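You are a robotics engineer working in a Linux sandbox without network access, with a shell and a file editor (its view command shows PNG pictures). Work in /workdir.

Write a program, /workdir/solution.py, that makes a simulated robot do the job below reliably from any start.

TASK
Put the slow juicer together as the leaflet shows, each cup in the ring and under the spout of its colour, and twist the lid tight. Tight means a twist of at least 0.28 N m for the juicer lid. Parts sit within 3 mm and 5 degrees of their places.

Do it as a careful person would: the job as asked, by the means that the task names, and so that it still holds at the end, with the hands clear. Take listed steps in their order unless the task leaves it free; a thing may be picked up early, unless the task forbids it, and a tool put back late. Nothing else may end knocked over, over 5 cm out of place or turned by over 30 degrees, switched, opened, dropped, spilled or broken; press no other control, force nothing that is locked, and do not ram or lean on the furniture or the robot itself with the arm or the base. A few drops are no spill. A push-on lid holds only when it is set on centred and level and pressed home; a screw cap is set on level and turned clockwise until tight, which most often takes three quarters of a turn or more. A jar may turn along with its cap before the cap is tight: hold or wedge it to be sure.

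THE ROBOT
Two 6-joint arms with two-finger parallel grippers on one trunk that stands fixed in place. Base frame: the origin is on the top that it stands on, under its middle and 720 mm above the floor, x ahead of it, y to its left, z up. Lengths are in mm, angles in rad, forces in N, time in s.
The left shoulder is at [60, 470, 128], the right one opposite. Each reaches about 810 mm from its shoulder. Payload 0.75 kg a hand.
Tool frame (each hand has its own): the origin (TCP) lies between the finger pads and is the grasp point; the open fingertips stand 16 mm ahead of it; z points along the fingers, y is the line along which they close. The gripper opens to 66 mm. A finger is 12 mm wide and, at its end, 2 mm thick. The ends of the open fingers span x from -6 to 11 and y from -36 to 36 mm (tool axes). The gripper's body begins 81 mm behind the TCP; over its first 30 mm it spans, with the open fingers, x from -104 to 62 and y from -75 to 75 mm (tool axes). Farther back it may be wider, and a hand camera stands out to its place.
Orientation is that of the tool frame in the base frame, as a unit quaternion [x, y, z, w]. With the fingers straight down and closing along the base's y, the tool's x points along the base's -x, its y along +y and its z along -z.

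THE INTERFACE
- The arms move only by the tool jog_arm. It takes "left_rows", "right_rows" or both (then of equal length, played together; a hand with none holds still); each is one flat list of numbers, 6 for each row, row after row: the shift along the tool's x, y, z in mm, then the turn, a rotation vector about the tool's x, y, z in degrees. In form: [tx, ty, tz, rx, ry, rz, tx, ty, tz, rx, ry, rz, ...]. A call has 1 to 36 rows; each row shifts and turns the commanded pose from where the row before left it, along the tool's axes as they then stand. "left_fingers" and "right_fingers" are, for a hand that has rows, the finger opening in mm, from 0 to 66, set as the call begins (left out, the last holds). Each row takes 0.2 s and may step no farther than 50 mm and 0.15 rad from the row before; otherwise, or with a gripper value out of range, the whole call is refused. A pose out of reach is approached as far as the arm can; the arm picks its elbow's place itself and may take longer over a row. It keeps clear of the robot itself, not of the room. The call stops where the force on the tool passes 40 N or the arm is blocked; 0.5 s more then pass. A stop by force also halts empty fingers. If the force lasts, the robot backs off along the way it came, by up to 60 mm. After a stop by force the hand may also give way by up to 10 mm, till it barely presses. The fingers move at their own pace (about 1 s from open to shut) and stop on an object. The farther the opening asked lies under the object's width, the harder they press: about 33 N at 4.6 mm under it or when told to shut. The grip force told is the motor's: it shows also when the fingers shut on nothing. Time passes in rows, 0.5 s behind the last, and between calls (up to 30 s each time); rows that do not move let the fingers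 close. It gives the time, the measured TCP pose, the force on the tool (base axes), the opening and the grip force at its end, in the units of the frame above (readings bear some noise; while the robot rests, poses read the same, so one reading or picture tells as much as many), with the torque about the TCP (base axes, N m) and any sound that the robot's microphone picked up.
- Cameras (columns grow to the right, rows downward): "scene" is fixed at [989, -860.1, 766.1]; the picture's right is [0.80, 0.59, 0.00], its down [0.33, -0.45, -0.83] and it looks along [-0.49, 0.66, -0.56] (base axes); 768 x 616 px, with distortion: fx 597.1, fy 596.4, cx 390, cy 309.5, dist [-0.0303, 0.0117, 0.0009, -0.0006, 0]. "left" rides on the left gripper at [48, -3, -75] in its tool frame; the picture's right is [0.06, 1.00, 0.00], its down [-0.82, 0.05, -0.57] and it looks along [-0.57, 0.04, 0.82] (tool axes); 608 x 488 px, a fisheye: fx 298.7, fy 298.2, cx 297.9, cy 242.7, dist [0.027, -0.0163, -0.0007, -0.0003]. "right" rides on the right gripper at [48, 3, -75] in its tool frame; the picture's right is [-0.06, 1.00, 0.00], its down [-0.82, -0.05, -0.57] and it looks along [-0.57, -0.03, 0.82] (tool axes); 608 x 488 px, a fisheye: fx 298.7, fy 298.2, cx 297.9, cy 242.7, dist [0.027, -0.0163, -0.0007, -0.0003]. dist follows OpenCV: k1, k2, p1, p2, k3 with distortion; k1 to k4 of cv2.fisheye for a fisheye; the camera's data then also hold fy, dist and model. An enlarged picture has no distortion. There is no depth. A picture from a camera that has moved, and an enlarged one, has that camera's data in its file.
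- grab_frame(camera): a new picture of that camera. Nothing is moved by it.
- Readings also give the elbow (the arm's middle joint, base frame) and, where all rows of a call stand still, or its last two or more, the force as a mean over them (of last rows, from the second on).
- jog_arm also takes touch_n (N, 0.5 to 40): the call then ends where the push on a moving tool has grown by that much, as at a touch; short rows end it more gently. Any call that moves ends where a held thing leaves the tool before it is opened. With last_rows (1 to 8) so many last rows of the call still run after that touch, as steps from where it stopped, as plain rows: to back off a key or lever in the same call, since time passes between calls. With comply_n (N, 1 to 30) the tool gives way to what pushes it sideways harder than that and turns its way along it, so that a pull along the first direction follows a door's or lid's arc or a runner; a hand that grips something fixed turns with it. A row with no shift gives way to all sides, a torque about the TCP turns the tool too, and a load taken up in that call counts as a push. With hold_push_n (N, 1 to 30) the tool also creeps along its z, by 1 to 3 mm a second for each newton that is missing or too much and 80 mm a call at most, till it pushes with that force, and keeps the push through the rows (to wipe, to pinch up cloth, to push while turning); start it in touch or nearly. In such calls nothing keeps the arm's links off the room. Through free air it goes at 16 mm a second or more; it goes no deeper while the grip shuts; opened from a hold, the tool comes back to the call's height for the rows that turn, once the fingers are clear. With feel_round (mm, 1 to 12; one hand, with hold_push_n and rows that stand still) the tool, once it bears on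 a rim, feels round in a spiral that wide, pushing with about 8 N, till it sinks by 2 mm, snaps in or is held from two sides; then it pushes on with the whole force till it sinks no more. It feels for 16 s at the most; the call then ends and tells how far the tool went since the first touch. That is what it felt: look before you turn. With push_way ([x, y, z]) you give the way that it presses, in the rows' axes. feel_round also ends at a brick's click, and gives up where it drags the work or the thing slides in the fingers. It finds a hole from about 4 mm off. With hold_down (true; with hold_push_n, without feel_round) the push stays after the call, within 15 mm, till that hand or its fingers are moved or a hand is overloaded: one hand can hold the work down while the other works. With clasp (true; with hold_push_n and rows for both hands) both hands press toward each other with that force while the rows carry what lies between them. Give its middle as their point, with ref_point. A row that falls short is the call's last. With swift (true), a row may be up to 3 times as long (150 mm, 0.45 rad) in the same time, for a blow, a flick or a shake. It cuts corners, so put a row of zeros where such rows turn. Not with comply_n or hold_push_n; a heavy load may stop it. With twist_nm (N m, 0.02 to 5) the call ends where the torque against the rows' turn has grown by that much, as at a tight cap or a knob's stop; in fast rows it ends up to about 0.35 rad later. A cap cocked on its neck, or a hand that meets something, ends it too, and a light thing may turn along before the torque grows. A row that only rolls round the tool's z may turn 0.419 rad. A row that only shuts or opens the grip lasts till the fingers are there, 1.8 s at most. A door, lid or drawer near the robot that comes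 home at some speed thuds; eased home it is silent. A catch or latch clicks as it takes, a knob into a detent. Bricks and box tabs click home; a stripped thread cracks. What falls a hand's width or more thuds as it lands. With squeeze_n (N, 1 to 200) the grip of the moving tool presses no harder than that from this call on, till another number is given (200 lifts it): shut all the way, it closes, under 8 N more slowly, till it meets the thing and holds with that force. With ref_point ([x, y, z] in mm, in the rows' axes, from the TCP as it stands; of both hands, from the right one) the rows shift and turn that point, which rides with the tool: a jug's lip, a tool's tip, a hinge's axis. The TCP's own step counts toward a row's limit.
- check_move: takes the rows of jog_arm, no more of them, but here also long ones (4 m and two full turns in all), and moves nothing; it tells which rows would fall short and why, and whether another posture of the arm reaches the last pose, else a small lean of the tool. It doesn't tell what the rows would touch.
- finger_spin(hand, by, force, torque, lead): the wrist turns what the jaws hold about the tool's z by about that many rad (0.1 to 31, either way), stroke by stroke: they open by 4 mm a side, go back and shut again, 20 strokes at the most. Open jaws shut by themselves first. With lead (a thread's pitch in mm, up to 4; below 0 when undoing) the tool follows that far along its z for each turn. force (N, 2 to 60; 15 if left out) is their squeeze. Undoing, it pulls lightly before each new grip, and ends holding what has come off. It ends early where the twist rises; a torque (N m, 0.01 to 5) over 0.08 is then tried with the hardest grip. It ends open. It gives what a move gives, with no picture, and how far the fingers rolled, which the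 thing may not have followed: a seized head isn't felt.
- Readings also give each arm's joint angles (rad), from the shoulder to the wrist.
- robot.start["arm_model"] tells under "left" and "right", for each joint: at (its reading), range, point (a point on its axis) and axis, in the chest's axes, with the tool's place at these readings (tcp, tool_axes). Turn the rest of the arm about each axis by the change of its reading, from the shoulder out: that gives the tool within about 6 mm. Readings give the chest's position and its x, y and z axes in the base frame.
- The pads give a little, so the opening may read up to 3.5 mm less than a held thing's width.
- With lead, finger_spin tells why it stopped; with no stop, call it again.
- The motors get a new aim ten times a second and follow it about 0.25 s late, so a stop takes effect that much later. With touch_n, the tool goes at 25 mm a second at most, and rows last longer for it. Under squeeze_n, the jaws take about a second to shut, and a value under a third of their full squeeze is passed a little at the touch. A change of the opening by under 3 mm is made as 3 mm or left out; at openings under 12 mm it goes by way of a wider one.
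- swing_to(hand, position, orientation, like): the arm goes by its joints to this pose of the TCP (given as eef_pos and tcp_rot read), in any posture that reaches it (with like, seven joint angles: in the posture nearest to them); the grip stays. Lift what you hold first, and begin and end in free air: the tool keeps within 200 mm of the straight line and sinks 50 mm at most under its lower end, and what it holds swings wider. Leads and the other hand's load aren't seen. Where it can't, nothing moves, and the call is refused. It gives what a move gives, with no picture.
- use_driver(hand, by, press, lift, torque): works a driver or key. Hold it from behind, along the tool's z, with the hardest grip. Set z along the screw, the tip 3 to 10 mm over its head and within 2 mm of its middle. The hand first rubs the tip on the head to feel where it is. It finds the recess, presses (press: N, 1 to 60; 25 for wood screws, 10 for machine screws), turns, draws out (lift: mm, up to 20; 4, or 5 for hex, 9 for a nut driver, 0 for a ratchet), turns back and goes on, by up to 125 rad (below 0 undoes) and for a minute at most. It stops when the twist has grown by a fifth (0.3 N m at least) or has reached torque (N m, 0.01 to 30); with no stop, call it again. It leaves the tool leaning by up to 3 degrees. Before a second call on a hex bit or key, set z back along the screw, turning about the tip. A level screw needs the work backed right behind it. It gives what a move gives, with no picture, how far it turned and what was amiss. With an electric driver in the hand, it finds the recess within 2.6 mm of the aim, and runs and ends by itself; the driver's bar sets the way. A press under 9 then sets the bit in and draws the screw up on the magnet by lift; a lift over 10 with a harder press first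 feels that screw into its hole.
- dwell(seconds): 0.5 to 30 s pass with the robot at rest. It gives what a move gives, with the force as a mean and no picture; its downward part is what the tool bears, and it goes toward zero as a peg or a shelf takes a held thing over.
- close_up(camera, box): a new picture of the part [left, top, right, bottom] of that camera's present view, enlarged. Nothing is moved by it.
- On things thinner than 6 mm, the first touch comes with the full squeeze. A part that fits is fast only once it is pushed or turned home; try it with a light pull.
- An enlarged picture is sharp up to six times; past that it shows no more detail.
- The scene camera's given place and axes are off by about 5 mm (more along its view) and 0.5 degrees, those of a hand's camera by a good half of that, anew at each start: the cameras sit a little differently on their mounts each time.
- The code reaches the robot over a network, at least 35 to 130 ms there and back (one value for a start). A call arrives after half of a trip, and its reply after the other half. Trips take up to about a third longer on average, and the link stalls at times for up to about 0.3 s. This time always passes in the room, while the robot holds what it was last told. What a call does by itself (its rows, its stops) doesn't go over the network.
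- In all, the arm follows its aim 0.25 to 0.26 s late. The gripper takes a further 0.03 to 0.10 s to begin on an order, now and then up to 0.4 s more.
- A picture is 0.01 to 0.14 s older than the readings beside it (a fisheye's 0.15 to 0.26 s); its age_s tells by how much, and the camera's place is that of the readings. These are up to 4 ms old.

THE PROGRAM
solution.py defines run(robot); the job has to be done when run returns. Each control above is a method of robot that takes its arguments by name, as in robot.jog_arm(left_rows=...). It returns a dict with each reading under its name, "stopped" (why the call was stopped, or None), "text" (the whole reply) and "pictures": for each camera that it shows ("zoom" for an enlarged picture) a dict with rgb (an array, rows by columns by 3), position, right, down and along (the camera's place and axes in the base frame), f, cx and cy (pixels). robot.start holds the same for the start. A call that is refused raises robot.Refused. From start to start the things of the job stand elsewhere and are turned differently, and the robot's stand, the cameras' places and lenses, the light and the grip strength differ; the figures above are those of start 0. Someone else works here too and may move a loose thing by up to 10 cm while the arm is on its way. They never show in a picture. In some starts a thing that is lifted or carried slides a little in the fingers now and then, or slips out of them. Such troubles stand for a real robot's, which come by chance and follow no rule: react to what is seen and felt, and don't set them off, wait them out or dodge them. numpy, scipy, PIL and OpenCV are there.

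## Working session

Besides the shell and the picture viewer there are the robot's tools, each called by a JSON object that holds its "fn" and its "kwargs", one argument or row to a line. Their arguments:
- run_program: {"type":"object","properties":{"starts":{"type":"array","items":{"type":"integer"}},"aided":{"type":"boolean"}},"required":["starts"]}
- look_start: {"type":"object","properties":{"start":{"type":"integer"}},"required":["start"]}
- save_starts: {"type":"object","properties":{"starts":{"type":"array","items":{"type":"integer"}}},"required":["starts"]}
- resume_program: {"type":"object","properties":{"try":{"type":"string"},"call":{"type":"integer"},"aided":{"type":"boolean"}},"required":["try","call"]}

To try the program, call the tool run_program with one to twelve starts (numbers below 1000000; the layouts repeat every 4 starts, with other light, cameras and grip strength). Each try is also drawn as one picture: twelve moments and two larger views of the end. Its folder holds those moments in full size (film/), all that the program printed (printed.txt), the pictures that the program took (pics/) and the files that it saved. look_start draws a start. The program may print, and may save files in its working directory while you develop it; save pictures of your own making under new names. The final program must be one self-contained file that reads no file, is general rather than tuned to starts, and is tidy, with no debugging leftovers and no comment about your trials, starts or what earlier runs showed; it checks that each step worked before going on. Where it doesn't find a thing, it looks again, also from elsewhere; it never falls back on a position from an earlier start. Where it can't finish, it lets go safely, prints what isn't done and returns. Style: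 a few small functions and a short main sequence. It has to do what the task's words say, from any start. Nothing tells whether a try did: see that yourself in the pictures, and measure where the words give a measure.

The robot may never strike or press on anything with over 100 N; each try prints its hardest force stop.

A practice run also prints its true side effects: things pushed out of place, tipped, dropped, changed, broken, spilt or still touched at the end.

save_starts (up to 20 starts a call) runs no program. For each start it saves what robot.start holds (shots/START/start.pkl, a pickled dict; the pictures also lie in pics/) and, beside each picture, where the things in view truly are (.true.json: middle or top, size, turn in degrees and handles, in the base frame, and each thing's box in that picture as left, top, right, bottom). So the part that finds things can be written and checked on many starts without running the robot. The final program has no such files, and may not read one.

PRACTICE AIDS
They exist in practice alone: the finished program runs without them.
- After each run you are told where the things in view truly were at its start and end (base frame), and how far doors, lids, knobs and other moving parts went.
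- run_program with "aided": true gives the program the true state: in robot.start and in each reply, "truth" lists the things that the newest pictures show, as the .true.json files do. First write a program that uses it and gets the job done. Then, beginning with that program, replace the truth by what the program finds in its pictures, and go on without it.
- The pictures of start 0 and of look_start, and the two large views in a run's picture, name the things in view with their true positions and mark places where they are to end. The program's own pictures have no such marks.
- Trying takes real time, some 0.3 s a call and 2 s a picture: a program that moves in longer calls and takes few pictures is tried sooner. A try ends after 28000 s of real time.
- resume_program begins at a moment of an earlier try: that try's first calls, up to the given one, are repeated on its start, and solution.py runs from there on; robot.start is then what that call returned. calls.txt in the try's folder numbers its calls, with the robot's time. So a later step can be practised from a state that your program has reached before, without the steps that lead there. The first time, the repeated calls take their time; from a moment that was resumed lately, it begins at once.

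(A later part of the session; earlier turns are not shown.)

```bash
cd /workdir; cat runs/012_start4/log.txt | cut -c1-190 | sed -n '1,200p'
```

```text
[2|6] TRAVEL left [-0.  -1.1  0.9  0.2 -0.1 -0.1] [-0.8  0.5  0.9 -0.4  0.7  0.4]
[3|7]    steer [  0.    0.    0.    7.9   3.3 -10.6] [ 0. -0.  0.] [-0.1 -0.5  1.4  7.1  4.6 -2.9] [-0.1  0.3 -0.5  0.7 -0.  -0. ]
[3|7] DESCEND
[4|8]    steer [  0.    0.   31.9  -8.5 -22.7   6.9] [ 0. -0. 16.] [ -0.7   2.1  30.9  -9.3 -12.7  -3. ] [-2.3 -0.1 -1.8  1.   1.4  0.2]
[5|9]    steer [  0.    0.   30.6  -6.  -29.4  21.7] [ 0. -0.  0.] [  1.9   0.1  42.3 -18.  -38.9  31.1] [ 0.3 -0.4 -2.5  1.2  1.1  0.1]
[6|10]    steer [  0.    0.   25.4 -12.1 -16.6  22. ] [ 0. -0.  0.] [ -1.7  -1.2  20.9   0.4 -14.4   7.8] [0.2 0.1 2.8 1.7 1.  0.1]
[7|12]    steer [  0.  -13.2  71.3 -31.6 -63.3  33.6] [  0. -24.   0.] [  0.3  -7.8  61.6 -26.1 -52.7  31.4] [0.4 0.5 0.6 1.5 1.  0.3]
[8|13]    steer [  0.   -8.7  57.8 -36.3 -54.1  37.4] [0. 0. 0.] [ -0.2 -12.4  65.2 -39.6 -59.4  45. ] [-0.1  0.7  1.1  0.9  0.6  0.4]
[9|14]    steer [  0.    0.   45.  -37.6 -45.4  38. ] [0. 0. 0.] [  0.   -3.1  50.  -32.5 -52.1  26.6] [0.5 0.8 1.1 0.3 0.8 1.1]
[10|16]    steer [  0.    0.   44.  -51.2 -42.7  57.3] [0. 0. 0.] [ -0.5  -1.4  36.8 -37.9 -36.3  41.8] [0.2 0.5 3.8 0.  0.6 1.1]
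[10|16] TRIM
[11|17]    steer [ 0.  -3.9  8.6 -8.7 -7.8 18.2] [ 0. -0.  0.] [  0.8  -3.   19.7 -21.9 -17.2  41. ] [ 0.6  0.7 -3.8  0.3 -0.3  0.7]
[12|18]    steer [ 0.  -4.4  0.  -6.  -1.8 -2.6] [ 0.  0. -0.] [  0.4  -1.   -2.2 -10.8   6.1   3. ] [-1.  -0.2 -2.5 -0.   0.1  0.5]
[13|19]    steer [ 0.  -2.7  0.   4.8 -4.9 -5. ] [ 0.  0. -0.] [-0.4 -4.4  2.5 10.7 -6.  -9.8] [-0.1  0.7 -0.5 -0.1 -0.2  0.8]
[14|20]    steer [ 0.   0.   0.  -6.1 -2.3  4. ] [ 0.  0. -0.] [ -0.5  -1.1   1.1 -11.7  -2.4   2.2] [-1.1 -0.6  0.6 -0.6  0.1  0.9]
[15|21]    steer [ 0.   0.   0.   7.7 -1.8 -1.1] [ 0.  0. -0.] [-0.6 -0.5 -0.4  8.3 -0.7 -4.1] [-0.6 -0.2  0.8 -0.4 -0.1  0.9]
[16|22]    steer [ 0.   0.   0.   4.2 -1.6 -2.5] [ 0.  0. -0.] [ 0.5  1.1 -3.9  1.7  5.3 -1. ] [-0.7 -0.2  1.1 -0.3 -0.   0.8]
[17|23]    steer [ 0.   0.   0.   4.2 -2.  -2.6] [ 0.  0. -0.] [  0.2  -2.5   5.   13.6 -14.   -1.3] [ 2.6  1.4  1.8 -0.2 -1.   1.2]
[18|24]    steer [  0.    0.    0.  -16.7   6.6   5.6] [ 0.  0. -0.] [  0.1   0.3  -2.6 -26.4  10.5   8.7] [-1.2 -0.9  2.5 -0.8  0.   0.8]
[18|24] TRIM
[19|25]    steer [ 0.  -2.6  0.  16.6  8.1 -8.3] [ 0. -0. -0.] [-0.8 -1.2  1.4 11.6 -3.3 -2.2] [ 1.4 -1.1  0.  -0.5 -0.5  0.9]
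[20|26]    steer [  0.   -2.2   0.    8.8   8.6 -10.7] [ 0.  0. -0.] [ 0.1 -0.1 -2.3 12.9 12.3 -9.6] [ 0.2  0.3 -1.2  0.1 -0.2  0.7]
[21|26]    steer [ 0.   0.   0.  -2.2 -0.8 -2.4] [ 0.  0. -0.] [-0.6 -0.6  0.7  4.6 -0.6 -3.5] [ 0.2  0.5 -1.3  0.2 -0.3  0.8]
[22|28]    steer [ 0.   0.   0.  -3.4 -1.8 -3.1] [ 0.  0. -0.] [  0.4  -1.3   2.6 -17.   -5.2   0.5] [-0.8 -1.  -0.1 -0.6  0.3  1. ]
[23|28]    steer [0. 0. 0. 8. 1. 2.] [ 0.  0. -0.] [-0.4 -1.8  1.2 21.7  6.2 -8.4] [-0.6  1.5 -1.4  0.3 -0.   0.9]
[24|30]    steer [  0.    0.    0.  -12.1  -7.4   7.6] [ 0.  0. -0.] [  0.6  -0.2  -1.3 -30.1  -4.9  19.8] [-1.2 -1.3  1.4 -0.7  0.1  0.7]
[25|30]    steer [ 0.   0.   0.  15.4 -0.4 -8.8] [ 0.  0. -0.] [  0.   -0.6  -0.3  20.6  -0.4 -13. ] [ 0.3  0.5  1.  -0.2 -0.2  1. ]
[26|32]    steer [ 0.   0.   0.  -4.7  0.1  3.3] [ 0.  0. -0.] [-1.1 -0.8  0.9  6.1 -3.5 -5.9] [ 0.5  0.5  1.3 -0.2 -0.3  1.1]
[26|32] TRIM
[27|32]    steer [ 0.   0.   0.  -0.6  5.6 -1.1] [ 0.  0. -0.] [ 0.7 -0.2  0.2  3.4  5.9 -0.7] [ 0.7  0.8 -1.   0.1 -0.2  1. ]
[28|34]    steer [ 0.   0.   0.  -8.9  0.4  5.1] [ 0.  0. -0.] [  0.8   0.3  -1.6 -16.9   0.4   7.7] [-0.1 -0.7  0.3 -0.4  0.1  0.9]
[29|34]    steer [0.  0.  0.  4.8 2.7 1.4] [ 0.  0. -0.] [-0.6 -0.5  0.5 11.7 -1.1 -2.8] [ 0.8  0.3  0.  -0.1 -0.3  0.9]
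[30|36]    steer [ 0.   0.   0.  -3.7  2.5  0.2] [ 0.  0. -0.] [ 0.6 -0.6 -0.1 -3.3 17.2  3.6] [-2.2  1.2 -1.9  0.4  0.3  0.4]
[31|36]    steer [  0.    0.    0.   -4.  -13.9   0.7] [ 0.  0. -0.] [ -1.1   0.2   0.4  -8.8 -13.9  -4.3] [-1.4 -1.   0.2 -0.5  0.3  0.9]
[32|37]    steer [ 0.   0.   0.  11.3 -1.8 -2.3] [ 0.  0. -0.] [ 0.5 -0.8  1.   7.3 -8.9  3.2] [ 1.3 -0.2  1.2 -0.4 -0.4  1.1]
[33|38]    steer [ 0.   0.   0.  -0.3  6.5 -1.1] [ 0.  0. -0.] [ 0.5  0.6 -2.5  0.6  4.5  0.2] [ 1.1 -0.1  1.3 -0.3 -0.4  0.9]
[34|39]    steer [ 0.   0.   0.  -0.9  5.3 -0.8] [ 0.  0. -0.] [-0.2 -1.   1.8  9.9  5.1 -6.8] [ 0.5  1.3 -0.1  0.1 -0.3  0.9]
[34|39] TRIM
[35|40]    steer [ 0.   0.   0.  -9.8 -3.6  3.9] [ 0.  0. -0.] [-0.9 -0.7  0.6 -0.3 -2.1 -4. ] [-0.3  0.7  0.5 -0.  -0.2  1. ]
[36|41]    steer [ 0.   0.   0.  -4.2 -3.4  1.6] [ 0.  0. -0.] [  0.3   0.4  -1.9 -24.7  -3.8  16.3] [-0.9 -1.8  2.8 -0.8 -0.1  0.9]
[37|42]    steer [ 0.   0.   5.1 14.1 -2.4 -7.4] [0. 0. 0.] [ -0.   -1.    2.1  22.4  -2.3 -13.3] [ 0.8  0.4  1.7 -0.3 -0.4  1.2]
[38|44]    steer [  0.    0.    5.1 -10.3  -2.6   7.3] [0. 0. 0.] [ 0.5 -0.1  0.6 -2.8 -3.2  2.8] [ 1.5  0.3  2.1 -0.4 -0.5  1.2]
[39|44]    steer [ 0.   0.   0.  -5.6  6.   2.8] [ 0.  0. -0.] [ -0.6   0.7   0.4 -15.8   6.7   6.6] [-1.4 -1.   1.2 -0.6  0.1  0.9]
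[40|46]    steer [ 0.   0.   0.  13.2 -1.8 -6.9] [ 0.  0. -0.] [ 0.2 -0.8  1.9 14.  -2.1 -2.2] [ 0.2  0.7  0.5 -0.1 -0.4  1. ]
[41|46]    steer [ 0.   0.   0.  -4.3 -1.5 -1.2] [ 0.  0. -0.] [ 0.2  0.6 -1.6  4.8  2.6 -4.1] [ 0.3  1.1  0.3  0.  -0.4  1. ]
[42|48]    steer [ 0.   0.   0.  -8.6 -2.   2.6] [ 0.  0. -0.] [ -1.1  -1.7   5.2 -20.9  -9.4  12. ] [-0.7 -1.   1.3 -0.7 -0.2  1. ]
[42|48] TRIM
[43|48]    steer [ 0.   0.   0.   6.7  3.7 -3.4] [ 0.  0. -0.] [ 1.3  1.1 -0.4  4.7 13.9 -3. ] [-1.3  0.8 -2.7 -0.1  0.2  0.7]
[44|49]    steer [ 0.   0.   0.  -6.2 -7.8  9.1] [ 0.  0. -0.] [ -0.5  -1.2   1.6   3.1 -12.5  -3. ] [ 0.6  0.5 -1.  -0.4 -0.2  1.1]
[45|50]    steer [ 0.   0.   0.  -7.8  2.1  9.8] [ 0.  0. -0.] [ 0.2 -0.7  1.7 -4.2 -4.6  6. ] [ 1.2  0.3 -0.5 -0.6 -0.4  1.1]
[46|51]    steer [ 0.   0.   0.  -6.7  5.1  7. ] [ 0.  0. -0.] [  0.6   1.5  -1.9 -13.1  10.8  11.6] [-0.9 -0.3 -1.5 -0.5 -0.   0.6]
[47|52]    steer [ 0.   0.   0.   4.6 -2.8 -1.7] [ 0.  0. -0.] [-1.2 -0.4 -0.3  3.6 -1.  -5.5] [-1.3 -0.7 -1.1 -0.5  0.   0.7]
[48|53]    steer [ 0.   0.   0.   9.5 -3.1 -5.9] [ 0.  0. -0.] [ 0.8 -0.5  0.9 12.8 -7.1 -2.1] [ 1.5  0.8 -0.8 -0.3 -0.7  0.9]
[49|54]    steer [ 0.   0.   0.  -9.3  3.9  2.6] [ 0.  0. -0.] [-0.5  0.5 -2.8  6.   5.5 -8. ] [ 0.8  0.8 -0.9 -0.2 -0.5  0.9]
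[50|55]    steer [ 0.   0.   0.  -8.7  0.8  3.6] [ 0.  0. -0.] [  0.   -0.5   0.5 -14.7   4.1   0. ] [-1.5 -0.5 -0.7 -0.6  0.3  0.9]
[50|55] TRIM
[51|56]    steer [ 0.   0.   0.   9.1 -6.9 -0.8] [ 0.  0. -0.] [  0.2  -0.2   1.  -12.8  -8.3  15.6] [-1.2 -1.6  1.5 -1.  -0.1  0.8]
[52|57]    steer [  0.    0.    0.   19.4   0.6 -13.6] [ 0.  0. -0.] [  0.1  -0.4   0.4  27.   -1.8 -11.5] [ 1.3  1.   0.6 -0.3 -0.8  1. ]
[53|58]    steer [ 0.   0.   0.  -8.5  2.1 -1.4] [ 0.  0. -0.] [-0.3 -0.6  0.7 -6.   3.9 -2.8] [-0.5  0.4  0.4 -0.4 -0.3  1. ]
[54|59]    steer [ 0.   0.   0.  -1.4 -3.  -0.1] [ 0.  0. -0.] [-0.7  0.2 -1.1 -0.4 -9.1 -3.4] [ 0.8 -0.6  2.1 -0.9 -0.5  1.3]
[55|60]    steer [ 0.   0.   0.   5.   6.4 -3.2] [ 0.  0. -0.] [ 0.9  0.7 -1.1  4.1  8.1 -2. ] [ 0.2  0.3  0.8 -0.5 -0.3  1.1]
[56|61]    steer [ 0.   0.   0.  -3.7  0.7  4.1] [ 0.  0. -0.] [-0.7 -1.   2.4  3.4 -1.7 -2.2] [ 0.1  0.7  0.4 -0.4 -0.3  1.2]
[57|62]    steer [ 0.   0.   0.  -5.7 -1.1  4. ] [ 0.  0. -0.] [-0.  -0.2 -1.1 -9.6  1.9  0.3] [-1.1 -0.4  1.2 -0.8  0.1  1.2]
[58|64]    steer [ 0.   0.   0.   5.4 -1.9  2. ] [ 0.  0. -0.] [ 0.  -0.1  0.3  4.7 -1.2  3.7] [-0.2  0.2  1.1 -0.5 -0.3  1.1]
[58|64] SMALL
[59|64]    steer [  0.    0.   18.2 -22.2 -19.5  22.1] [0. 0. 0.] [  0.1  -0.4  15.4 -36.8 -20.   38.7] [-0.1 -1.2  2.8 -1.1 -0.7  0.9]
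[60|66]    steer [  0.    0.   18.7  -8.6 -15.6   8.1] [0. 0. 0.] [ -0.4   0.5  13.5  -5.2 -10.3   8.2] [-0.2 -0.2  1.8 -0.8 -0.6  1. ]
[61|66]    steer [  0.    0.   18.4 -20.3 -19.4  17.4] [0. 0. 0.] [ -0.   -0.6  19.9  -1.5 -19.8  -3.3] [ 0.4  1.7 -0.4 -0.8 -0.4  1.8]
[62|68]    steer [  0.    8.3   0.  -22.    0.4  26.8] [ 0. 24. -0.] [  1.   17.3   6.  -42.4  -3.3  43.9] [-0.4 -0.5 -8.  -0.5  0.2  1.1]
[62|68] UP
[63|69]    steer [  0.    0.  -67.9  97.7  71.8 -92.6] [  0.  -0. -16.] [ -0.1   0.7 -68.4  95.8  67.4 -86.1] [ 1.1 -0.2 -0.3  0.5 -0.2  0.6]
[64|70]    steer [ 0.   0.   0.   1.1  4.1 -7.3] [ 0. -0.  0.] [-0.2  0.2 -2.9  3.8  2.6 -0.9] [ 1.3 -0.2  0.4  0.6 -0.3  0.5]
[65|71]    steer [  0.    0.    0.    1.9   4.3 -11.3] [ 0. -0.  0.] [ -0.8  -0.   -0.5   4.2   2.7 -19.4] [-0.2 -0.6  0.1  0.4  0.5  0.9]
[66|72]    steer [0.  0.  0.  3.6 1.1 1.2] [ 0. -0.  0.] [ 0.4  0.7 -3.5  6.3  9.5  0.6] [-0.5  0.3 -0.4  0.9  0.4  0.6]
[67|73]    steer [ 0.   0.   0.  -1.4 -4.  -0.4] [ 0. -0.  0.] [  0.5   2.6  -6.1  -0.9  -7.5 -12.1] [ 1.3 -1.3  1.9  0.1  0.6  1.2]
[68|74]    steer [ 0.   0.   0.   2.5 10.9  9.5] [ 0. -0.  0.] [ 0.5 -1.3  2.  -1.5 12.3 12.7] [-0.5  0.2  0.1  0.8  0.6  0.5]
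[69|75]    steer [ 0.   0.   0.  -1.4 -3.   2.6] [ 0. -0.  0.] [-0.8  0.8 -0.2  2.7  2.6  0.7] [-1.   0.3 -0.8  1.1  0.5  0.4]
[70|76]    steer [ 0.   0.   0.   0.7 -6.2 -3.3] [ 0. -0.  0.] [ 0.1  0.5 -1.3 -3.3 -6.2  4.6] [ 0.3 -0.5  0.5  0.8  0.2  0.5]
[70|76] DOWN
[71|77]    steer [ 0.   3.8  0.   4.8  2.9 -6.9] [0. 0. 0.] [ 0.2  3.4  0.7 -2.5  1.3  2.8] [ 0.1 -0.5  1.9  1.   0.4  0.4]
[72|78]    steer [ 0.   5.4  0.   5.4  2.5 -5.6] [0. 0. 0.] [  0.4   2.6  -0.   15.7   0.1 -11.9] [1.4 1.  3.5 1.4 0.4 0.6]
[73|80]    steer [  0.    0.   29.9 -45.9 -29.   42. ] [ 0. -0. 16.] [ -0.9   5.   26.8 -34.7 -17.6  25.6] [-1.7  0.3 -4.1  1.4  1.3  0.6]
[74|81]    steer [  0.    0.    6.7 -11.5 -15.1  19.1] [ 0. -0.  0.] [  0.5   0.2  13.2 -20.4 -18.4  20.3] [-0.8 -0.1 -2.9  1.   1.1  0.7]
[75|83] LIFT [ 3.5  2.1  0.6  0.1 -0.7  0.2]
[76|88] PARK [-3.  -4.   1.6 -1.5 -1.6 -1.1]
[78|96] TRAVEL right [ -0.4  -0.7 -10.7  -2.    0.1   0.1] [ 0.7  0.4  0.9  0.3  1.  -0.4]
[79|97]    steer [  0.    0.  -30.6  -9.2  11.3  40.6] [-0. -0.  0.] [  0.1   3.3 -26.2  -1.6   6.8  33.4] [-0.3  1.7 -2.4 -0.7  0.6 -1.1]
[80|98]    steer [  0.    0.  -11.5  -8.7  10.5   8.6] [-0. -0.  0.] [  0.6  -0.5  -6.3 -13.7   1.3  10.3] [ 1.6  0.3 -0.1 -0.8  0.2 -1.6]
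[81|99]    steer [ 0.   0.  -4.4  2.9  8.3  1.1] [-0. -0.  0.] [  0.1   0.2 -13.2  -1.2  12.3   6.6] [ 0.6 -0.2  3.7 -0.7  0.3 -1.7]
[82|101]    steer [ 0.   3.   0.   2.9  3.  -3.6] [-0.  0.  0.] [-0.4  1.1  1.7  8.6  8.7 -0.3] [-2.2 -0.   1.4 -0.9  1.1 -1.5]
[83|102]    steer [ 0.   0.   0.  -4.4 -7.6 -4.6] [-0. -0.  0.] [  0.5   3.2  -8.5 -10.   -3.6  -0.3] [ 0.9 -0.1  3.2 -0.9  0.3 -1.7]
[84|103]    steer [ 0.   0.   0.   3.1  2.6 -0.8] [-0. -0.  0.] [-0.1 -0.1  2.4  2.9 -6.2 -4.5] [ 1.5  0.8  3.2 -0.7  0.1 -1.5]
[85|104]    steer [0.  0.  0.  0.7 7.3 2.5] [-0. -0.  0.] [ 0.2  2.4 -4.2  5.8 15.2  2.1] [-1.6  0.6  1.6 -1.   0.9 -1.3]
[86|105]    steer [ 0.   0.   0.  -6.1 -4.1  1. ] [-0. -0.  0.] [  0.1  -1.7   4.6  -0.6 -11.7  -2. ] [-0.1  1.4  2.3 -0.7  0.5 -1.4]
[86|105] DESCEND
[87|107]    steer [  0.    0.   34.7  -1.3 -15.9  -8.4] [-0. -0. 16.] [  1.    1.2  51.4  -8.2 -20.1  -3.5] [-0.2 -1.3 -6.  -2.4  1.5 -1.6]
[88|108]    steer [  0.  -26.7  68.5  12.  -63.1 -14. ] [ -0. -24.   0.] [ -0.4 -29.   52.2   8.7 -47.5  -9.9] [-0.7 -1.3  7.9 -1.2  0.6 -1.7]
[89|110]    steer [  0.   -9.7  77.2  13.4 -64.3 -19.4] [-0.  0.  0.] [ -0.3  -9.   77.7  10.6 -64.4 -20.6] [ 0.6 -0.8  0.8 -1.4  0.7 -1.7]
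[90|111]    steer [  0.  -13.   62.9  15.3 -54.6 -16.7] [-0.  0.  0.] [  1.  -15.2  68.1  11.8 -60.2  -7.7] [-0.2 -0.1  0.9 -0.7  0.7 -2.2]
[91|113]    steer [  0.   -6.6  51.8  11.9 -46.4 -20.3] [-0.  0.  0.] [ -0.5  -5.6  47.5  14.7 -40.3 -20.4] [-0.6  0.   1.5 -0.7  0.7 -2. ]
[92|114]    steer [  0.   -3.6  49.2  11.2 -47.2 -19.4] [-0.  0.  0.] [  0.7  -5.5  55.8  13.1 -59.1 -21.2] [ 0.6  0.7  0.8 -0.3  0.2 -2.1]
[93|116]    steer [  0.    0.   39.6  10.4 -33.6 -14.5] [-0.  0.  0.] [  0.1  -4.1  39.5  10.6 -31.5 -13.5] [-0.6 -0.3  2.5 -0.4  0.3 -2.1]
[93|116] TRIM
[93|116] TRIM
[94|117]    steer [  0.    0.    0.   12.7  -1.3 -17.8] [-0.  0. -0.] [ -0.6   0.    4.1  13.6  -2.9 -19. ] [-0.1 -0.6 -0.9 -0.3  0.2 -1.5]
[95|118]    steer [ 0.   0.   0.   3.6 -2.1 -4.9] [-0.  0. -0.] [  0.2   0.   -1.4   7.1   2.8 -12.3] [-0.9  0.1 -0.4 -0.3  0.1 -1. ]
[96|119]    steer [ 0.   0.   0.  -4.6 -3.6  8.5] [-0.  0. -0.] [-0.4 -1.   1.5 -6.1 -4.4  3.5] [ 0.5 -0.7 -0.1 -0.4 -0.2 -1.3]
[97|120]    steer [ 0.   0.   0.   3.5 -0.8  3.1] [-0.  0. -0.] [ 0.4 -0.1  0.5  0.7 -3.8  3.1] [ 0.7  0.   0.3 -0.2 -0.2 -1.4]
[98|121]    steer [0.  0.  0.  1.1 2.2 2.1] [-0.  0. -0.] [-0.5 -0.9  2.  -0.5 -0.2  7.5] [ 0.3 -0.3 -0.  -0.   0.1 -1.7]
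[99|122]    steer [ 0.   0.   0.   4.3  0.6 -8.3] [-0.  0. -0.] [  0.6   0.1   2.8   7.5  -2.  -11.7] [-0.5  0.5 -0.7 -0.   0.  -1.3]
[100|123]    steer [ 0.   0.   0.  -4.6 -0.6  4.9] [-0.  0. -0.] [-0.2  0.  -1.6 -9.8  0.7  5.8] [ 0.8 -0.7 -0.5 -0.3 -0.2 -1.5]
[101|124]    steer [ 0.   0.   0.   5.6  0.5 -1.4] [-0.  0. -0.] [ 0.2 -0.7  1.3  2.2  3.4  0.8] [-0.5 -0.9 -1.  -0.3  0.1 -1.5]
[101|124] TRIM
[102|125]    steer [  0.  -13.8  23.3  10.1 -11.9 -10.6] [-0.  0.  0.] [-0.2 -6.9 12.6 12.  -5.5 -3.8] [ 0.2  1.5 -0.2  0.1  0.4 -1.5]
[103|126]    steer [ 0.  -7.2 11.2 -0.8 -7.  -8.2] [-0.  0.  0.] [  0.9  -9.3  13.6  -2.4 -10.9   0.2] [-0.3  0.4  0.7  0.2  0.1 -1.6]
[104|127]    steer [ 0.   0.   0.  -1.8  0.5 -3.2] [-0.  0. -0.] [ -1.   -0.1   0.9   5.3  -0.2 -16.6] [ 0.1  0.2  0.6  0.  -0.3 -1.1]
[104|127] TRIM
[105|128]    steer [0.  0.  0.  1.4 1.6 2.1] [-0.  0. -0.] [-0.1 -1.4  2.9  4.8  1.8  0.7] [-0.9 -0.1 -0.5  0.1  0.1 -1.1]
[106|129]    steer [ 0.   0.   0.  -1.9 -3.3  0. ] [-0.  0. -0.] [ 0.1 -0.3  0.1 -0.2  0.1  0.3] [-1.  -0.1 -0.4  0.1  0.1 -1.1]
[107|130]    steer [ 0.   0.   0.  -2.3 -3.7  0.7] [-0.  0. -0.] [ -0.   -0.6   0.4 -13.2 -12.8   1.7] [ 3.  -0.7  1.   0.1 -0.9 -1.4]
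[108|132]    steer [ 0.   0.   0.  11.1  8.7 -1. ] [-0.  0. -0.] [ 0.5  0.1 -0.7 11.1  7.3  0.7] [ 0.1  0.5  0.7  0.3 -0.2 -1.3]
[109|133]    steer [ 0.   0.   0.  -2.5  1.8  1.5] [-0.  0. -0.] [-0.1 -0.9  2.2  0.9  0.6 -0.6] [-0.5  0.1  0.2  0.3 -0.1 -1.2]
[110|134]    steer [ 0.   0.   0.  -1.9 -1.2  0.7] [-0.  0. -0.] [-0.2 -0.2  0.4  0.2 -0.1 -0.3] [-0.5  0.   0.2  0.3 -0.1 -1.2]
[111|135]    steer [ 0.   0.   0.  -1.3 -1.4 -0. ] [-0.  0. -0.] [-0.2  0.4 -1.8 -2.   5.9  0.2] [-0.9 -0.7 -0.1  0.   0.  -1.1]
[112|136]    steer [ 0.   0.   0.   1.  -5.2 -0.8] [-0.  0. -0.] [ 0.4 -0.  -1.1 -3.8  4.1  2.4] [-1.3 -1.3 -0.3 -0.2  0.1 -1.1]
[112|136] TRIM
[113|137]    steer [  0.    0.    0.  -16.5 -15.1  24.9] [-0.  0. -0.] [ -1.4  -0.7   2.    0.5 -24.1   2.8] [ 0.7  1.7  2.9  0.7 -0.7 -1.8]
[114|138]    steer [  0.    0.    0.  -10.    7.8  13.7] [-0.  0. -0.] [  1.1  -0.6  -0.7 -33.7   8.   40.5] [ 1.3 -2.2  1.1  0.  -0.3 -2.9]
[115|139]    steer [  0.    0.    6.4  20.6  -7.1 -21.8] [-0.  0.  0.] [ -0.2   1.   -1.6  29.9  -2.8 -22.4] [-0.6  1.9  2.8  0.9 -0.  -2.3]
[116|141]    steer [ 0.   0.   5.9 -8.7 -1.8 -0.9] [-0.  0.  0.] [-0.  -0.5  4.5 -8.1 -1.9 -0.8] [ 0.1  0.2  1.   0.4 -0.3 -2.2]
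[116|141] TRIM
[117|142]    steer [  0.    0.    0.   -6.7 -10.4  11.3] [-0.  0. -0.] [ -0.1  -2.    6.6  -0.7 -14.9  -3.5] [-0.4 -0.3  0.3  0.7 -0.9 -2.4]
[118|143]    steer [ 0.   0.   0.  -3.  -2.6 11.6] [-0.  0. -0.] [ 0.6  0.4 -2.1 -5.   2.9  9.9] [-0.7 -0.4  0.4  0.7 -0.6 -2.6]
[119|145]    steer [ 0.   0.   0.  -1.8 -3.6  6.4] [-0.  0. -0.] [-1.  -1.   2.8 -6.3 -2.1 16.4] [-0.3 -1.5 -0.2  0.8 -0.3 -3.3]
[120|146]    steer [  0.    0.    0.    9.8  -4.1 -16.1] [-0.  0. -0.] [  0.6   0.1   3.5   6.2 -15.5 -11.1] [ 1.4  0.4  0.7  1.2 -0.9 -3.2]
[121|148]    steer [ 0.   0.   0.   2.5  7.3 -3.7] [-0.  0. -0.] [-0.3 -0.   3.1  7.8  1.4 -9.3] [ 0.2  0.5 -0.6  1.2 -0.8 -2.9]
[122|149]    steer [ 0.   0.   0.  -2.7  2.8  2.4] [-0.  0. -0.] [-0.2 -0.   0.2 -8.6 14.1  6.2] [-1.5 -2.1 -3.1  0.4 -0.3 -2.8]
[123|151]    steer [  0.    0.    0.    6.8 -11.4  -4.8] [-0.  0. -0.] [  0.5  -1.   -0.3   6.5 -18.4   1.4] [ 0.7  1.   0.6  1.5 -0.8 -3.2]
[124|152]    steer [ 0.   0.   0.  -2.3  6.8 -2.6] [-0.  0. -0.] [-0.2 -0.5  1.6  6.4 -0.2 -8.6] [ 0.2  1.3  0.5  1.5 -0.8 -2.9]
[124|152] SMALL
[125|154]    steer [ 0.   0.  10.9 -2.7 -5.7 -1.1] [-0.  0.  0.] [  0.1   0.3   9.  -11.9  -4.8   0.3] [ 1.1 -1.2  0.4  0.8 -1.1 -3. ]
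[126|156]    steer [  0.    0.   15.1  15.  -14.7  -8.3] [-0.  0.  0.] [ 1.  -0.6 10.1 15.1 -6.2 -9.3] [-1.3  0.2  1.7  1.1 -0.7 -2.7]
[127|157]    steer [ 0.  11.   0.  -6.  -2.   4.3] [-0. 24. -0.] [-0.8 18.3  3.  -9.  -2.3  6.3] [ 0.3 -1.  -6.7  0.1 -0.  -3. ]
[128|158]    steer [  0.    0.    0.    9.   -1.3 -12. ] [-0. -0. -0.] [ -0.3   0.4  -0.2  21.4  -2.9 -16.6] [-0.8  1.7 -1.6  0.7  0.1 -2.6]
[128|158] UP
[129|160]    steer [  0.    0.  -43.5 -29.6  48.1  24.2] [ -0.  -0. -16.] [ -0.3   2.6 -53.5 -35.6  52.1  23.9] [ 1.8  0.1  2.1 -0.1 -0.5 -2.4]
[130|161]    steer [0.  1.6 0.  3.7 7.1 1.8] [-0.  0.  0.] [1.  1.6 0.3 1.3 6.  3.3] [-0.   0.2  0.2 -0.3  0.  -2.4]
[130|161] DOWN
[131|162]    steer [ 0.   5.3  0.  -1.3  1.4  1.1] [-0.  0.  0.] [ 0.5  1.5 -1.3  3.5 -2.   2.3] [-0.2  1.5  4.3 -0.   0.2 -2.4]
[132|164]    steer [ 0.   9.9  0.  -7.1  5.6 -0.7] [-0.  0.  0.] [ -0.6   9.6  -1.5 -13.9   4.6   0.5] [ 1.6 -0.8  2.  -1.1  0.2 -2.4]
[133|165]    steer [ 0.   6.8  0.   9.7  4.1 -7.2] [-0.  0.  0.] [-0.3  9.1 -2.3 12.3 15.9 -4.9] [-2.  -0.4 -0.2 -1.5  1.4 -2. ]
[134|166]    steer [ 0.   4.4  0.  -1.2 -7.9 -7.5] [-0.  0.  0.] [  0.3   5.3   2.4  -7.5 -10.3  -1.8] [ 0.6 -0.6  0.6 -1.8  0.9 -2. ]
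[135|168] LIFT [-1.1  1.1 -0.3  0.  -0.   0.2]
[136|173] PARK [-4.   7.5  6.6  1.2 -2.1  1.7]
[137|179] TRAVEL left [ -2.5  -6.2 -12.3   1.6   0.8  -0.5] [-0.7  0.4  1.  -0.9  0.7  0.9]
[138|180]    steer [  0.  -41.4  43.6   7.9 -53.6 -12.7] [  0. -24.  16.] [  0.8 -38.1  42.1   1.9 -48.3   3.2] [ 0.3 -0.2 -1.4  0.4 -0.4  1.6]
[138|180] DESCEND
[139|182]    steer [  0.    0.   26.9 -14.8 -11.   14.3] [0. 0. 0.] [  0.1   0.   26.6 -13.8 -13.2  13.3] [ 0.6 -0.   0.9  0.7  0.3  1.9]
[140|183]    steer [  0.   -2.4  38.5 -32.2 -17.1  39.3] [ 0. -0.  0.] [ -0.1  -4.3  43.9 -32.2 -19.3  33.3] [-0.6  0.4  0.3  0.9  1.   2. ]
[141|184]    steer [  0.    0.   36.5 -42.2 -19.9  58.4] [0. 0. 0.] [ -1.1  -2.4  43.4 -44.  -25.5  53.6] [-0.6 -0.   0.3  1.   1.1  2. ]
[142|186]    steer [  0.    0.   36.2 -43.3 -20.1  59.6] [0. 0. 0.] [  0.2   1.   27.6 -33.2 -16.6  54. ] [0.9 0.1 3.4 1.3 0.4 1.9]
[143|187]    steer [  0.    0.   45.2 -58.1 -21.9  62.4] [0. 0. 0.] [  0.3  -1.3  44.3 -63.8 -19.3  64.6] [-0.6 -0.3  3.   1.   0.9  1.8]
[144|188]    steer [  0.    0.   45.  -64.1 -26.5  75.3] [0. 0. 0.] [  0.1   0.2  48.5 -78.  -24.2  88.4] [-0.9 -0.4  1.1  0.8  0.8  1.8]
[145|190]    steer [  0.    0.   38.9 -64.5 -23.7  73.9] [0. 0. 0.] [ -0.2  -1.7  41.2 -54.1 -29.2  68.1] [1.  1.6 1.6 0.9 0.5 2.5]
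[145|190] TRIM
[146|191]    steer [  0.    0.   13.1 -76.4   1.7  78.1] [0. 0. 0.] [  1.   -0.2  14.1 -74.    3.6  79.5] [ 0.3  0.9  0.  -0.2 -0.2  1.6]
[147|192]    steer [  0.    0.    0.  -10.1   1.1   7.6] [ 0.  0. -0.] [-1.2 -1.4  3.4 -8.5 -3.6  8.4] [-0.   0.5  0.2 -0.3 -0.3  1.7]
[148|194]    steer [ 0.   0.   0.  -4.8 -0.5  1.9] [ 0.  0. -0.] [  0.1   0.5   1.4 -20.1  -6.8  10.2] [ 0.9 -0.4  1.4 -0.9 -0.1  2. ]
[149|195]    steer [ 0.   0.   0.  11.3  6.2 -3.8] [ 0.  0. -0.] [ 0.9 -0.  -1.8  9.9 11.4 -3.1] [-0.5 -0.1  0.8 -0.6 -0.2  1.5]
[150|196]    steer [ 0.   0.   0.   1.8 -2.2 -1.2] [ 0.  0. -0.] [-0.1 -0.3  0.4 -0.2 -0.2  0.2] [-0.6 -0.1  0.8 -0.6 -0.2  1.5]
[151|197]    steer [ 0.   0.   0.   1.5 -2.7 -1.1] [ 0.  0. -0.] [-0.  -0.4  1.  10.4 -1.7 -4.2] [-0.1  0.9 -0.3 -0.2 -0.3  1.5]
[152|198]    steer [  0.    0.    0.  -11.5  -1.7   5.5] [ 0.  0. -0.] [-1.  -0.8  1.5 -7.1 -6.2 -0.1] [ 0.1  0.4  0.4 -0.5 -0.1  1.9]
[153|199]    steer [ 0.   0.   0.  -3.8  0.9  4.6] [ 0.  0. -0.] [ 0.7 -0.8  0.4 -6.7  3.4  4.8] [-0.5  0.2  1.2 -0.7 -0.1  1.7]
[153|199] TRIM
[154|200]    steer [-10.4   0.    0.   22.9 -28.9 -24.5] [ 0.  0. -0.] [ -4.8  -0.5   0.    8.4 -25.9  -6.7] [ 2.5  1.5  0.7 -0.7 -0.5  2.9]
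[155|202]    steer [  0.    0.    0.  -10.5  11.7   7.9] [ 0.  0. -0.] [-3.6  0.  -1.3 10.7  1.5 -9.7] [ 0.5  0.4  0.2 -0.4 -0.5  2.6]
[156|203]    steer [ 0.   0.   0.  -1.7  1.2 -3. ] [ 0.  0. -0.] [ 0.7  0.   0.1 -5.5 12.7  4.6] [-1.9 -0.3  0.1 -0.5 -0.3  2. ]
[157|204]    steer [ 0.   0.   0.   0.6 -9.9 -4.3] [ 0.  0. -0.] [  0.1  -0.1  -0.3  -1.6 -17.5  -7.9] [ 1.3  0.3  1.3 -0.8 -0.1  3. ]
[158|206]    steer [0.  0.  0.  2.6 8.  3.2] [ 0.  0. -0.] [ 0.2  0.6 -0.9 -0.  13.   5. ] [-0.9 -0.3  0.7 -0.7 -0.2  2.3]
[159|207]    steer [ 0.   0.   0.   4.2 -3.8 -3.1] [ 0.  0. -0.] [-1.5 -1.4  2.5  3.7 -5.5 -1.3] [-0.8 -0.   0.3 -0.5 -0.3  2.5]
[160|208]    steer [ 0.   0.   0.   0.5 -3.9 -2.7] [ 0.  0. -0.] [  0.7  -0.3  -1.   13.8  -4.1 -12.7] [ 0.6  1.2  0.  -0.3 -0.3  2.8]
[161|210]    steer [  0.    0.    0.  -13.8   2.3  10.4] [ 0.  0. -0.] [  0.   -1.1   0.8 -17.1  -2.   10.4] [ 0.5  0.3  2.  -0.8 -0.2  2.9]
[161|210] TRIM
[162|211]    steer [  0.    0.    0.  -16.6   4.2  17.9] [ 0.  0. -0.] [  0.5  -0.1   0.4 -26.7   8.8  23.4] [-1.1 -0.3  2.  -1.4 -0.2  2.3]
[163|213]    steer [ 0.   0.   0.   7.  -3.4 -2.3] [ 0.  0. -0.] [0.3 0.  0.2 0.4 0.7 3. ] [-0.9 -0.1  1.8 -1.3 -0.4  2.3]
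[164|214]    steer [ 0.   0.   0.   4.7 -3.5 -3.3] [ 0.  0. -0.] [ -1.6  -1.2   2.4  11.1 -13.4  -1.3] [ 1.3  1.1  1.  -0.9 -0.9  2.8]
[165|216]    steer [ 0.   0.   0.  -5.9  4.1 -3.1] [ 0.  0. -0.] [  0.9   1.1  -1.5 -16.8  11.9   1.1] [-1.4 -0.7  2.  -1.6 -0.1  2.3]
[166|217]    steer [ 0.   0.   0.  11.3 -4.3 -4. ] [ 0.  0. -0.] [ -1.   -1.5   0.9  16.4 -11.2  -7.4] [ 0.7  0.8  1.5 -1.1 -0.6  2.9]
[167|218]    steer [ 0.   0.   0.  -3.5  3.2  0.9] [ 0.  0. -0.] [  0.3   0.1   0.5 -10.2   4.4  10.4] [-0.1  0.2  1.9 -1.3 -0.6  2.6]
[168|220]    steer [ 0.   0.   0.   4.2 -0.7 -6.8] [ 0.  0. -0.] [  0.1  -0.4  -0.8  23.5   4.8 -23.3] [-1.1  1.2  0.3 -0.8 -0.3  2.5]
[169|221]    steer [-10.5   0.    0.   29.3 -32.5 -34.5] [-0.  0. -0.] [ -5.8  -0.6   2.7  18.7 -28.3 -27.8] [ 0.9  1.4 -1.  -0.6 -0.   3.9]
[169|221] TRIM
[170|223]    steer [  0.    0.    0.  -16.3   5.9  20.6] [ 0.  0. -0.] [ -3.4   0.5  -1.8 -16.5  -0.7  14.4] [-0.6 -1.2  2.  -1.1 -0.2  3.7]
[171|224]    steer [  0.    0.    0.   21.   -1.4 -15.5] [ 0.  0. -0.] [ 0.2 -0.7  0.2 10.1  2.1 -0.1] [-0.5 -0.4  1.4 -0.7 -0.6  3.5]
[172|226]    steer [  0.    0.    0.    9.3  -3.5 -14.1] [ 0.  0. -0.] [ -0.7   0.3  -0.4  23.4  -6.5 -22.7] [ 0.6  0.9 -0.3 -0.2 -0.4  4. ]
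[173|228]    steer [ 0.   0.   0.  -9.7  1.5  4.1] [ 0.  0. -0.] [-0.8 -0.8  0.3 -0.6 -2.3 -4.3] [ 0.3  0.6  0.2 -0.4 -0.2  4.1]
[174|230]    steer [ 0.   0.   0.  -6.5  1.2  5.2] [ 0.  0. -0.] [-0.6 -1.2  1.2  0.3 -0.5 -0.4] [-0.1  0.6  0.4 -0.4 -0.2  4.1]
[175|231]    steer [ 0.   0.   0.  -7.5 -0.8  5.7] [ 0.  0. -0.] [  0.9   0.7  -0.9 -34.6   1.5  26. ] [-0.3 -1.4  3.2 -1.3 -0.2  4. ]
[176|233]    steer [  0.    0.    0.   25.7   0.8 -18.3] [ 0.  0. -0.] [ -0.6  -0.2   0.1  35.1  -1.1 -26.5] [ 0.1  0.6  0.4 -0.4 -0.2  4.1]
[177|235]    steer [ 0.   0.   0.  -6.9  0.2  5.4] [ 0.  0. -0.] [ -0.6  -0.5  -0.1  14.5   0.3 -15.6] [-0.4  1.1 -0.4 -0.1 -0.   4.2]
```

```bash
cd /workdir; ls runs/011_start4 | head -80; ls start0/pics; grep -E "PLAN|MISS|SEAT|DONE|width|grasp miss" runs/011_start4/log.txt | cut -c1-170
```

```text
calls.txt
film
film.png
log.txt
look0014.jpg
look0015.jpg
look0019.jpg
look0022.jpg
look0029.jpg
look0033.jpg
look0036.jpg
look0042.jpg
look0045.jpg
look0048.jpg
look0056.jpg
look0060.jpg
look0064.jpg
look0066.jpg
look0072.jpg
look0076.jpg
look0079.jpg
look0085.jpg
look0091.jpg
look0094.jpg
look0102.jpg
look0106.jpg
look0110.jpg
look0112.jpg
look0118.jpg
look0122.jpg
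look0125.jpg
look0129.jpg
look0136.jpg
look0141.jpg
look0149.jpg
look0154.jpg
look0164.jpg
look0169.jpg
look0173.jpg
look0176.jpg
look0181.jpg
look0185.jpg
look0188.jpg
look0192.jpg
look0198.jpg
look0210.jpg
look0215.jpg
look0219.jpg
look0226.jpg
look0234.jpg
look0239.jpg
look0243.jpg
look0245.jpg
look0251.jpg
look0255.jpg
look0258.jpg
look0262.jpg
look0268.jpg
look0275.jpg
look0279.jpg
look0286.jpg
look0291.jpg
look0300.jpg
look0305.jpg
look0309.jpg
look0312.jpg
look0318.jpg
look0322.jpg
look0325.jpg
look0330.jpg
look0338.jpg
look0343.jpg
look0351.jpg
look0356.jpg
look0360.jpg
look0363.jpg
look0369.jpg
look0373.jpg
look0376.jpg
look0380.jpg
000_left.json
000_left.png
000_right.json
000_right.png
000_scene.json
000_scene.png
[15|6] PLAN juice cup 0.18 right 6.99 30.00 1 67.45
[29|42] grasp miss [ 0.3 -4.4  1.7] [-0.2 -0.5 -0.2]
[30|44] width 54.00
[42|60] MISS juice cup 14 [-10.1   1.   -0.9] [ 0.5 -0.2 -0. ] 0.56
[45|63] MISS juice cup 14 [-1.2 -0.1 -1. ] [-0.5  0.5 -0. ] 0.75
[48|67] MISS juice cup 14 [-0.5 -0.5  0.1] [-0.1 -0.4 -0. ] 0.37
[56|72] SEAT juice cup [-1.3 -1.  -0.5] [ 0.2  0.4 -0. ] 0.44
[60|77] DONE juice cup [-0.8 -1.2 -0.4] [ 0.1  0.1 -0. ] 0.16
[60|77] PLAN pulp cup 0.10 left -23.63 30.00 1 -75.50
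[72|95] grasp miss [-0.6 -2.2  0.3] [ 0.4  0.2 -0.1]
[73|97] width 54.50
[85|113] MISS pulp cup 14 [12.5 -0.2 -0.8] [-0.6 -0.2  0. ] 0.65
[91|125] MISS pulp cup 14 [-1.2  0.4 -0.6] [0. 0. 0.] 0.03
[94|129] MISS pulp cup 14 [ 0.1  0.1 -0.8] [ 0.  -0.1  0. ] 0.11
[102|135] SEAT pulp cup [-1.3 -0.4  0.2] [-0.2 -0.9  0. ] 0.93
[106|140] DONE pulp cup [-0.6 -0.1 -0.4] [0.1 0.  0. ] 0.12
[106|140] PLAN drum 0.24 right 51.02 45.00 -1 49.67
[118|159] grasp miss [ 0.2 -2.6 -0.2] [0.3 0.1 0.5]
[119|160] width 3.00
[136|183] MISS drum 58 [-2.8 -1.4  1. ] [-0.   0.2 -0.4] 0.19
[141|189] MISS drum 58 [-0.4 -0.7  0.2] [-0.1  0.1 -0. ] 0.16
[149|196] MISS drum 17 [-2.7 -1.2 -0.7] [-0.5 -0.3 -0.6] 0.59
[154|203] MISS drum 17 [ 0.1 -0.7  0.8] [-0.3 -0.  -0.1] 0.34
[164|211] SEAT drum [ 0.8 -1.3  4.2] [ 2.9 -2.9 -1.1] 4.08
[169|215] DONE drum [ 0.8 -1.6  3.4] [-0.5 -3.1 -1. ] 3.17
[169|215] PLAN strainer 1.31 left -57.35 62.00 1 -62.05
[181|235] grasp miss [-0.1 -0.9  1.1] [-0.2 -0.6 -0. ]
[182|236] width 7.40
[198|257] MISS strainer 95 [-0.2  0.5  0.1] [ 0.5 -0.3 -0. ] 0.48
[210|270] MISS strainer 23 [-0.8  4.4 -0.9] [-0.6 -0.2 -0. ] 0.59
[215|277] MISS strainer 23 [-0.7  0.1  0.9] [-0.2  0.3 -0. ] 0.27
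[219|280] MISS strainer 23 [ 0.1 -0.8 -0.1] [-0.2 -0.2 -0. ] 0.23
[226|293] MISS strainer 23 [ 1.5 -0.5 -1.2] [ 0.5 -0.4 -0. ] 0.55
[234|305] SEAT strainer [-2.2 -1.3 18.8] [-0.6  0.7 -0. ] 0.83
[239|309] DONE strainer [-4.6 -3.8  3.3] [-2.5  0.2 -0. ] 2.24
[239|309] PLAN auger 0.29 right 51.52 50.00 1 65.79
[251|327] grasp miss [-2.8 -4.4 -2.2] [-1.1 -2.1  0.9]
[252|329] width 16.90
[268|349] MISS auger 85 [-1.4  1.3  1.6] [ 0.9  0.2 -0. ] 0.88
[275|356] MISS auger 43 [-3.   0.4  0.7] [ 1.  -0.2 -0. ] 1.00
[279|360] MISS auger 43 [ 0.8  0.6 -1.2] [ 0.1 -0.1 -0. ] 0.14
[286|370] MISS auger 43 [0.4 0.7 0.6] [-0.1  0.3 -0. ] 0.28
[291|376] MISS auger 43 [0.7 0.1 0.3] [ 0.5 -0.1 -0. ] 0.51
[300|384] SEAT auger [-0.1 -0.3 30.5] [ 0.3 -1.8 -0. ] 1.72
[305|388] DONE auger [-1.1  3.5  0.4] [ 0.9  1.6 -0. ] 1.71
[305|388] PLAN lid 0.60 left -65.28 70.00 1 -72.31
[318|410] grasp miss [-1.3 -1.8  0.4] [ 0.4  0.1 -0.2]
[319|412] width 47.10
[338|438] MISS lid 18 [ 1.2  1.  -0.6] [ 0.  -0.4 -0. ] 0.35
[343|445] MISS lid 18 [-0.2 -0.   0.4] [-0.1  0.  -0. ] 0.05
[351|450] SEAT lid [0.2 1.3 5. ] [ 0.1  0.  -0. ] 0.10
[356|455] DONE lid [ 2.4  1.8 -2.5] [ 0.  0. -0.] 0.05
[356|455] PLAN pusher 0.88 left -80.51 80.00 1 -72.30
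[369|477] grasp miss [-0.1 -1.5  0.3] [ 0.5 -0.2  0.2]
[370|478] width 30.20
[387|499] MISS pusher 62 [-1.8  0.4 -0.7] [-0. -0.  0.] 0.06
[394|510] MISS pusher 62 [ 0.2  0.2 -0.5] [-0.1  0.   0. ] 0.12
[410|524] SEAT pusher [-0.8 -1.6 21.9] [-3.8 -0.3  0. ] 3.78
[415|529] DONE pusher [ 0.8 -0.4  0.7] [-0.1 -0.1  0. ] 0.16
```

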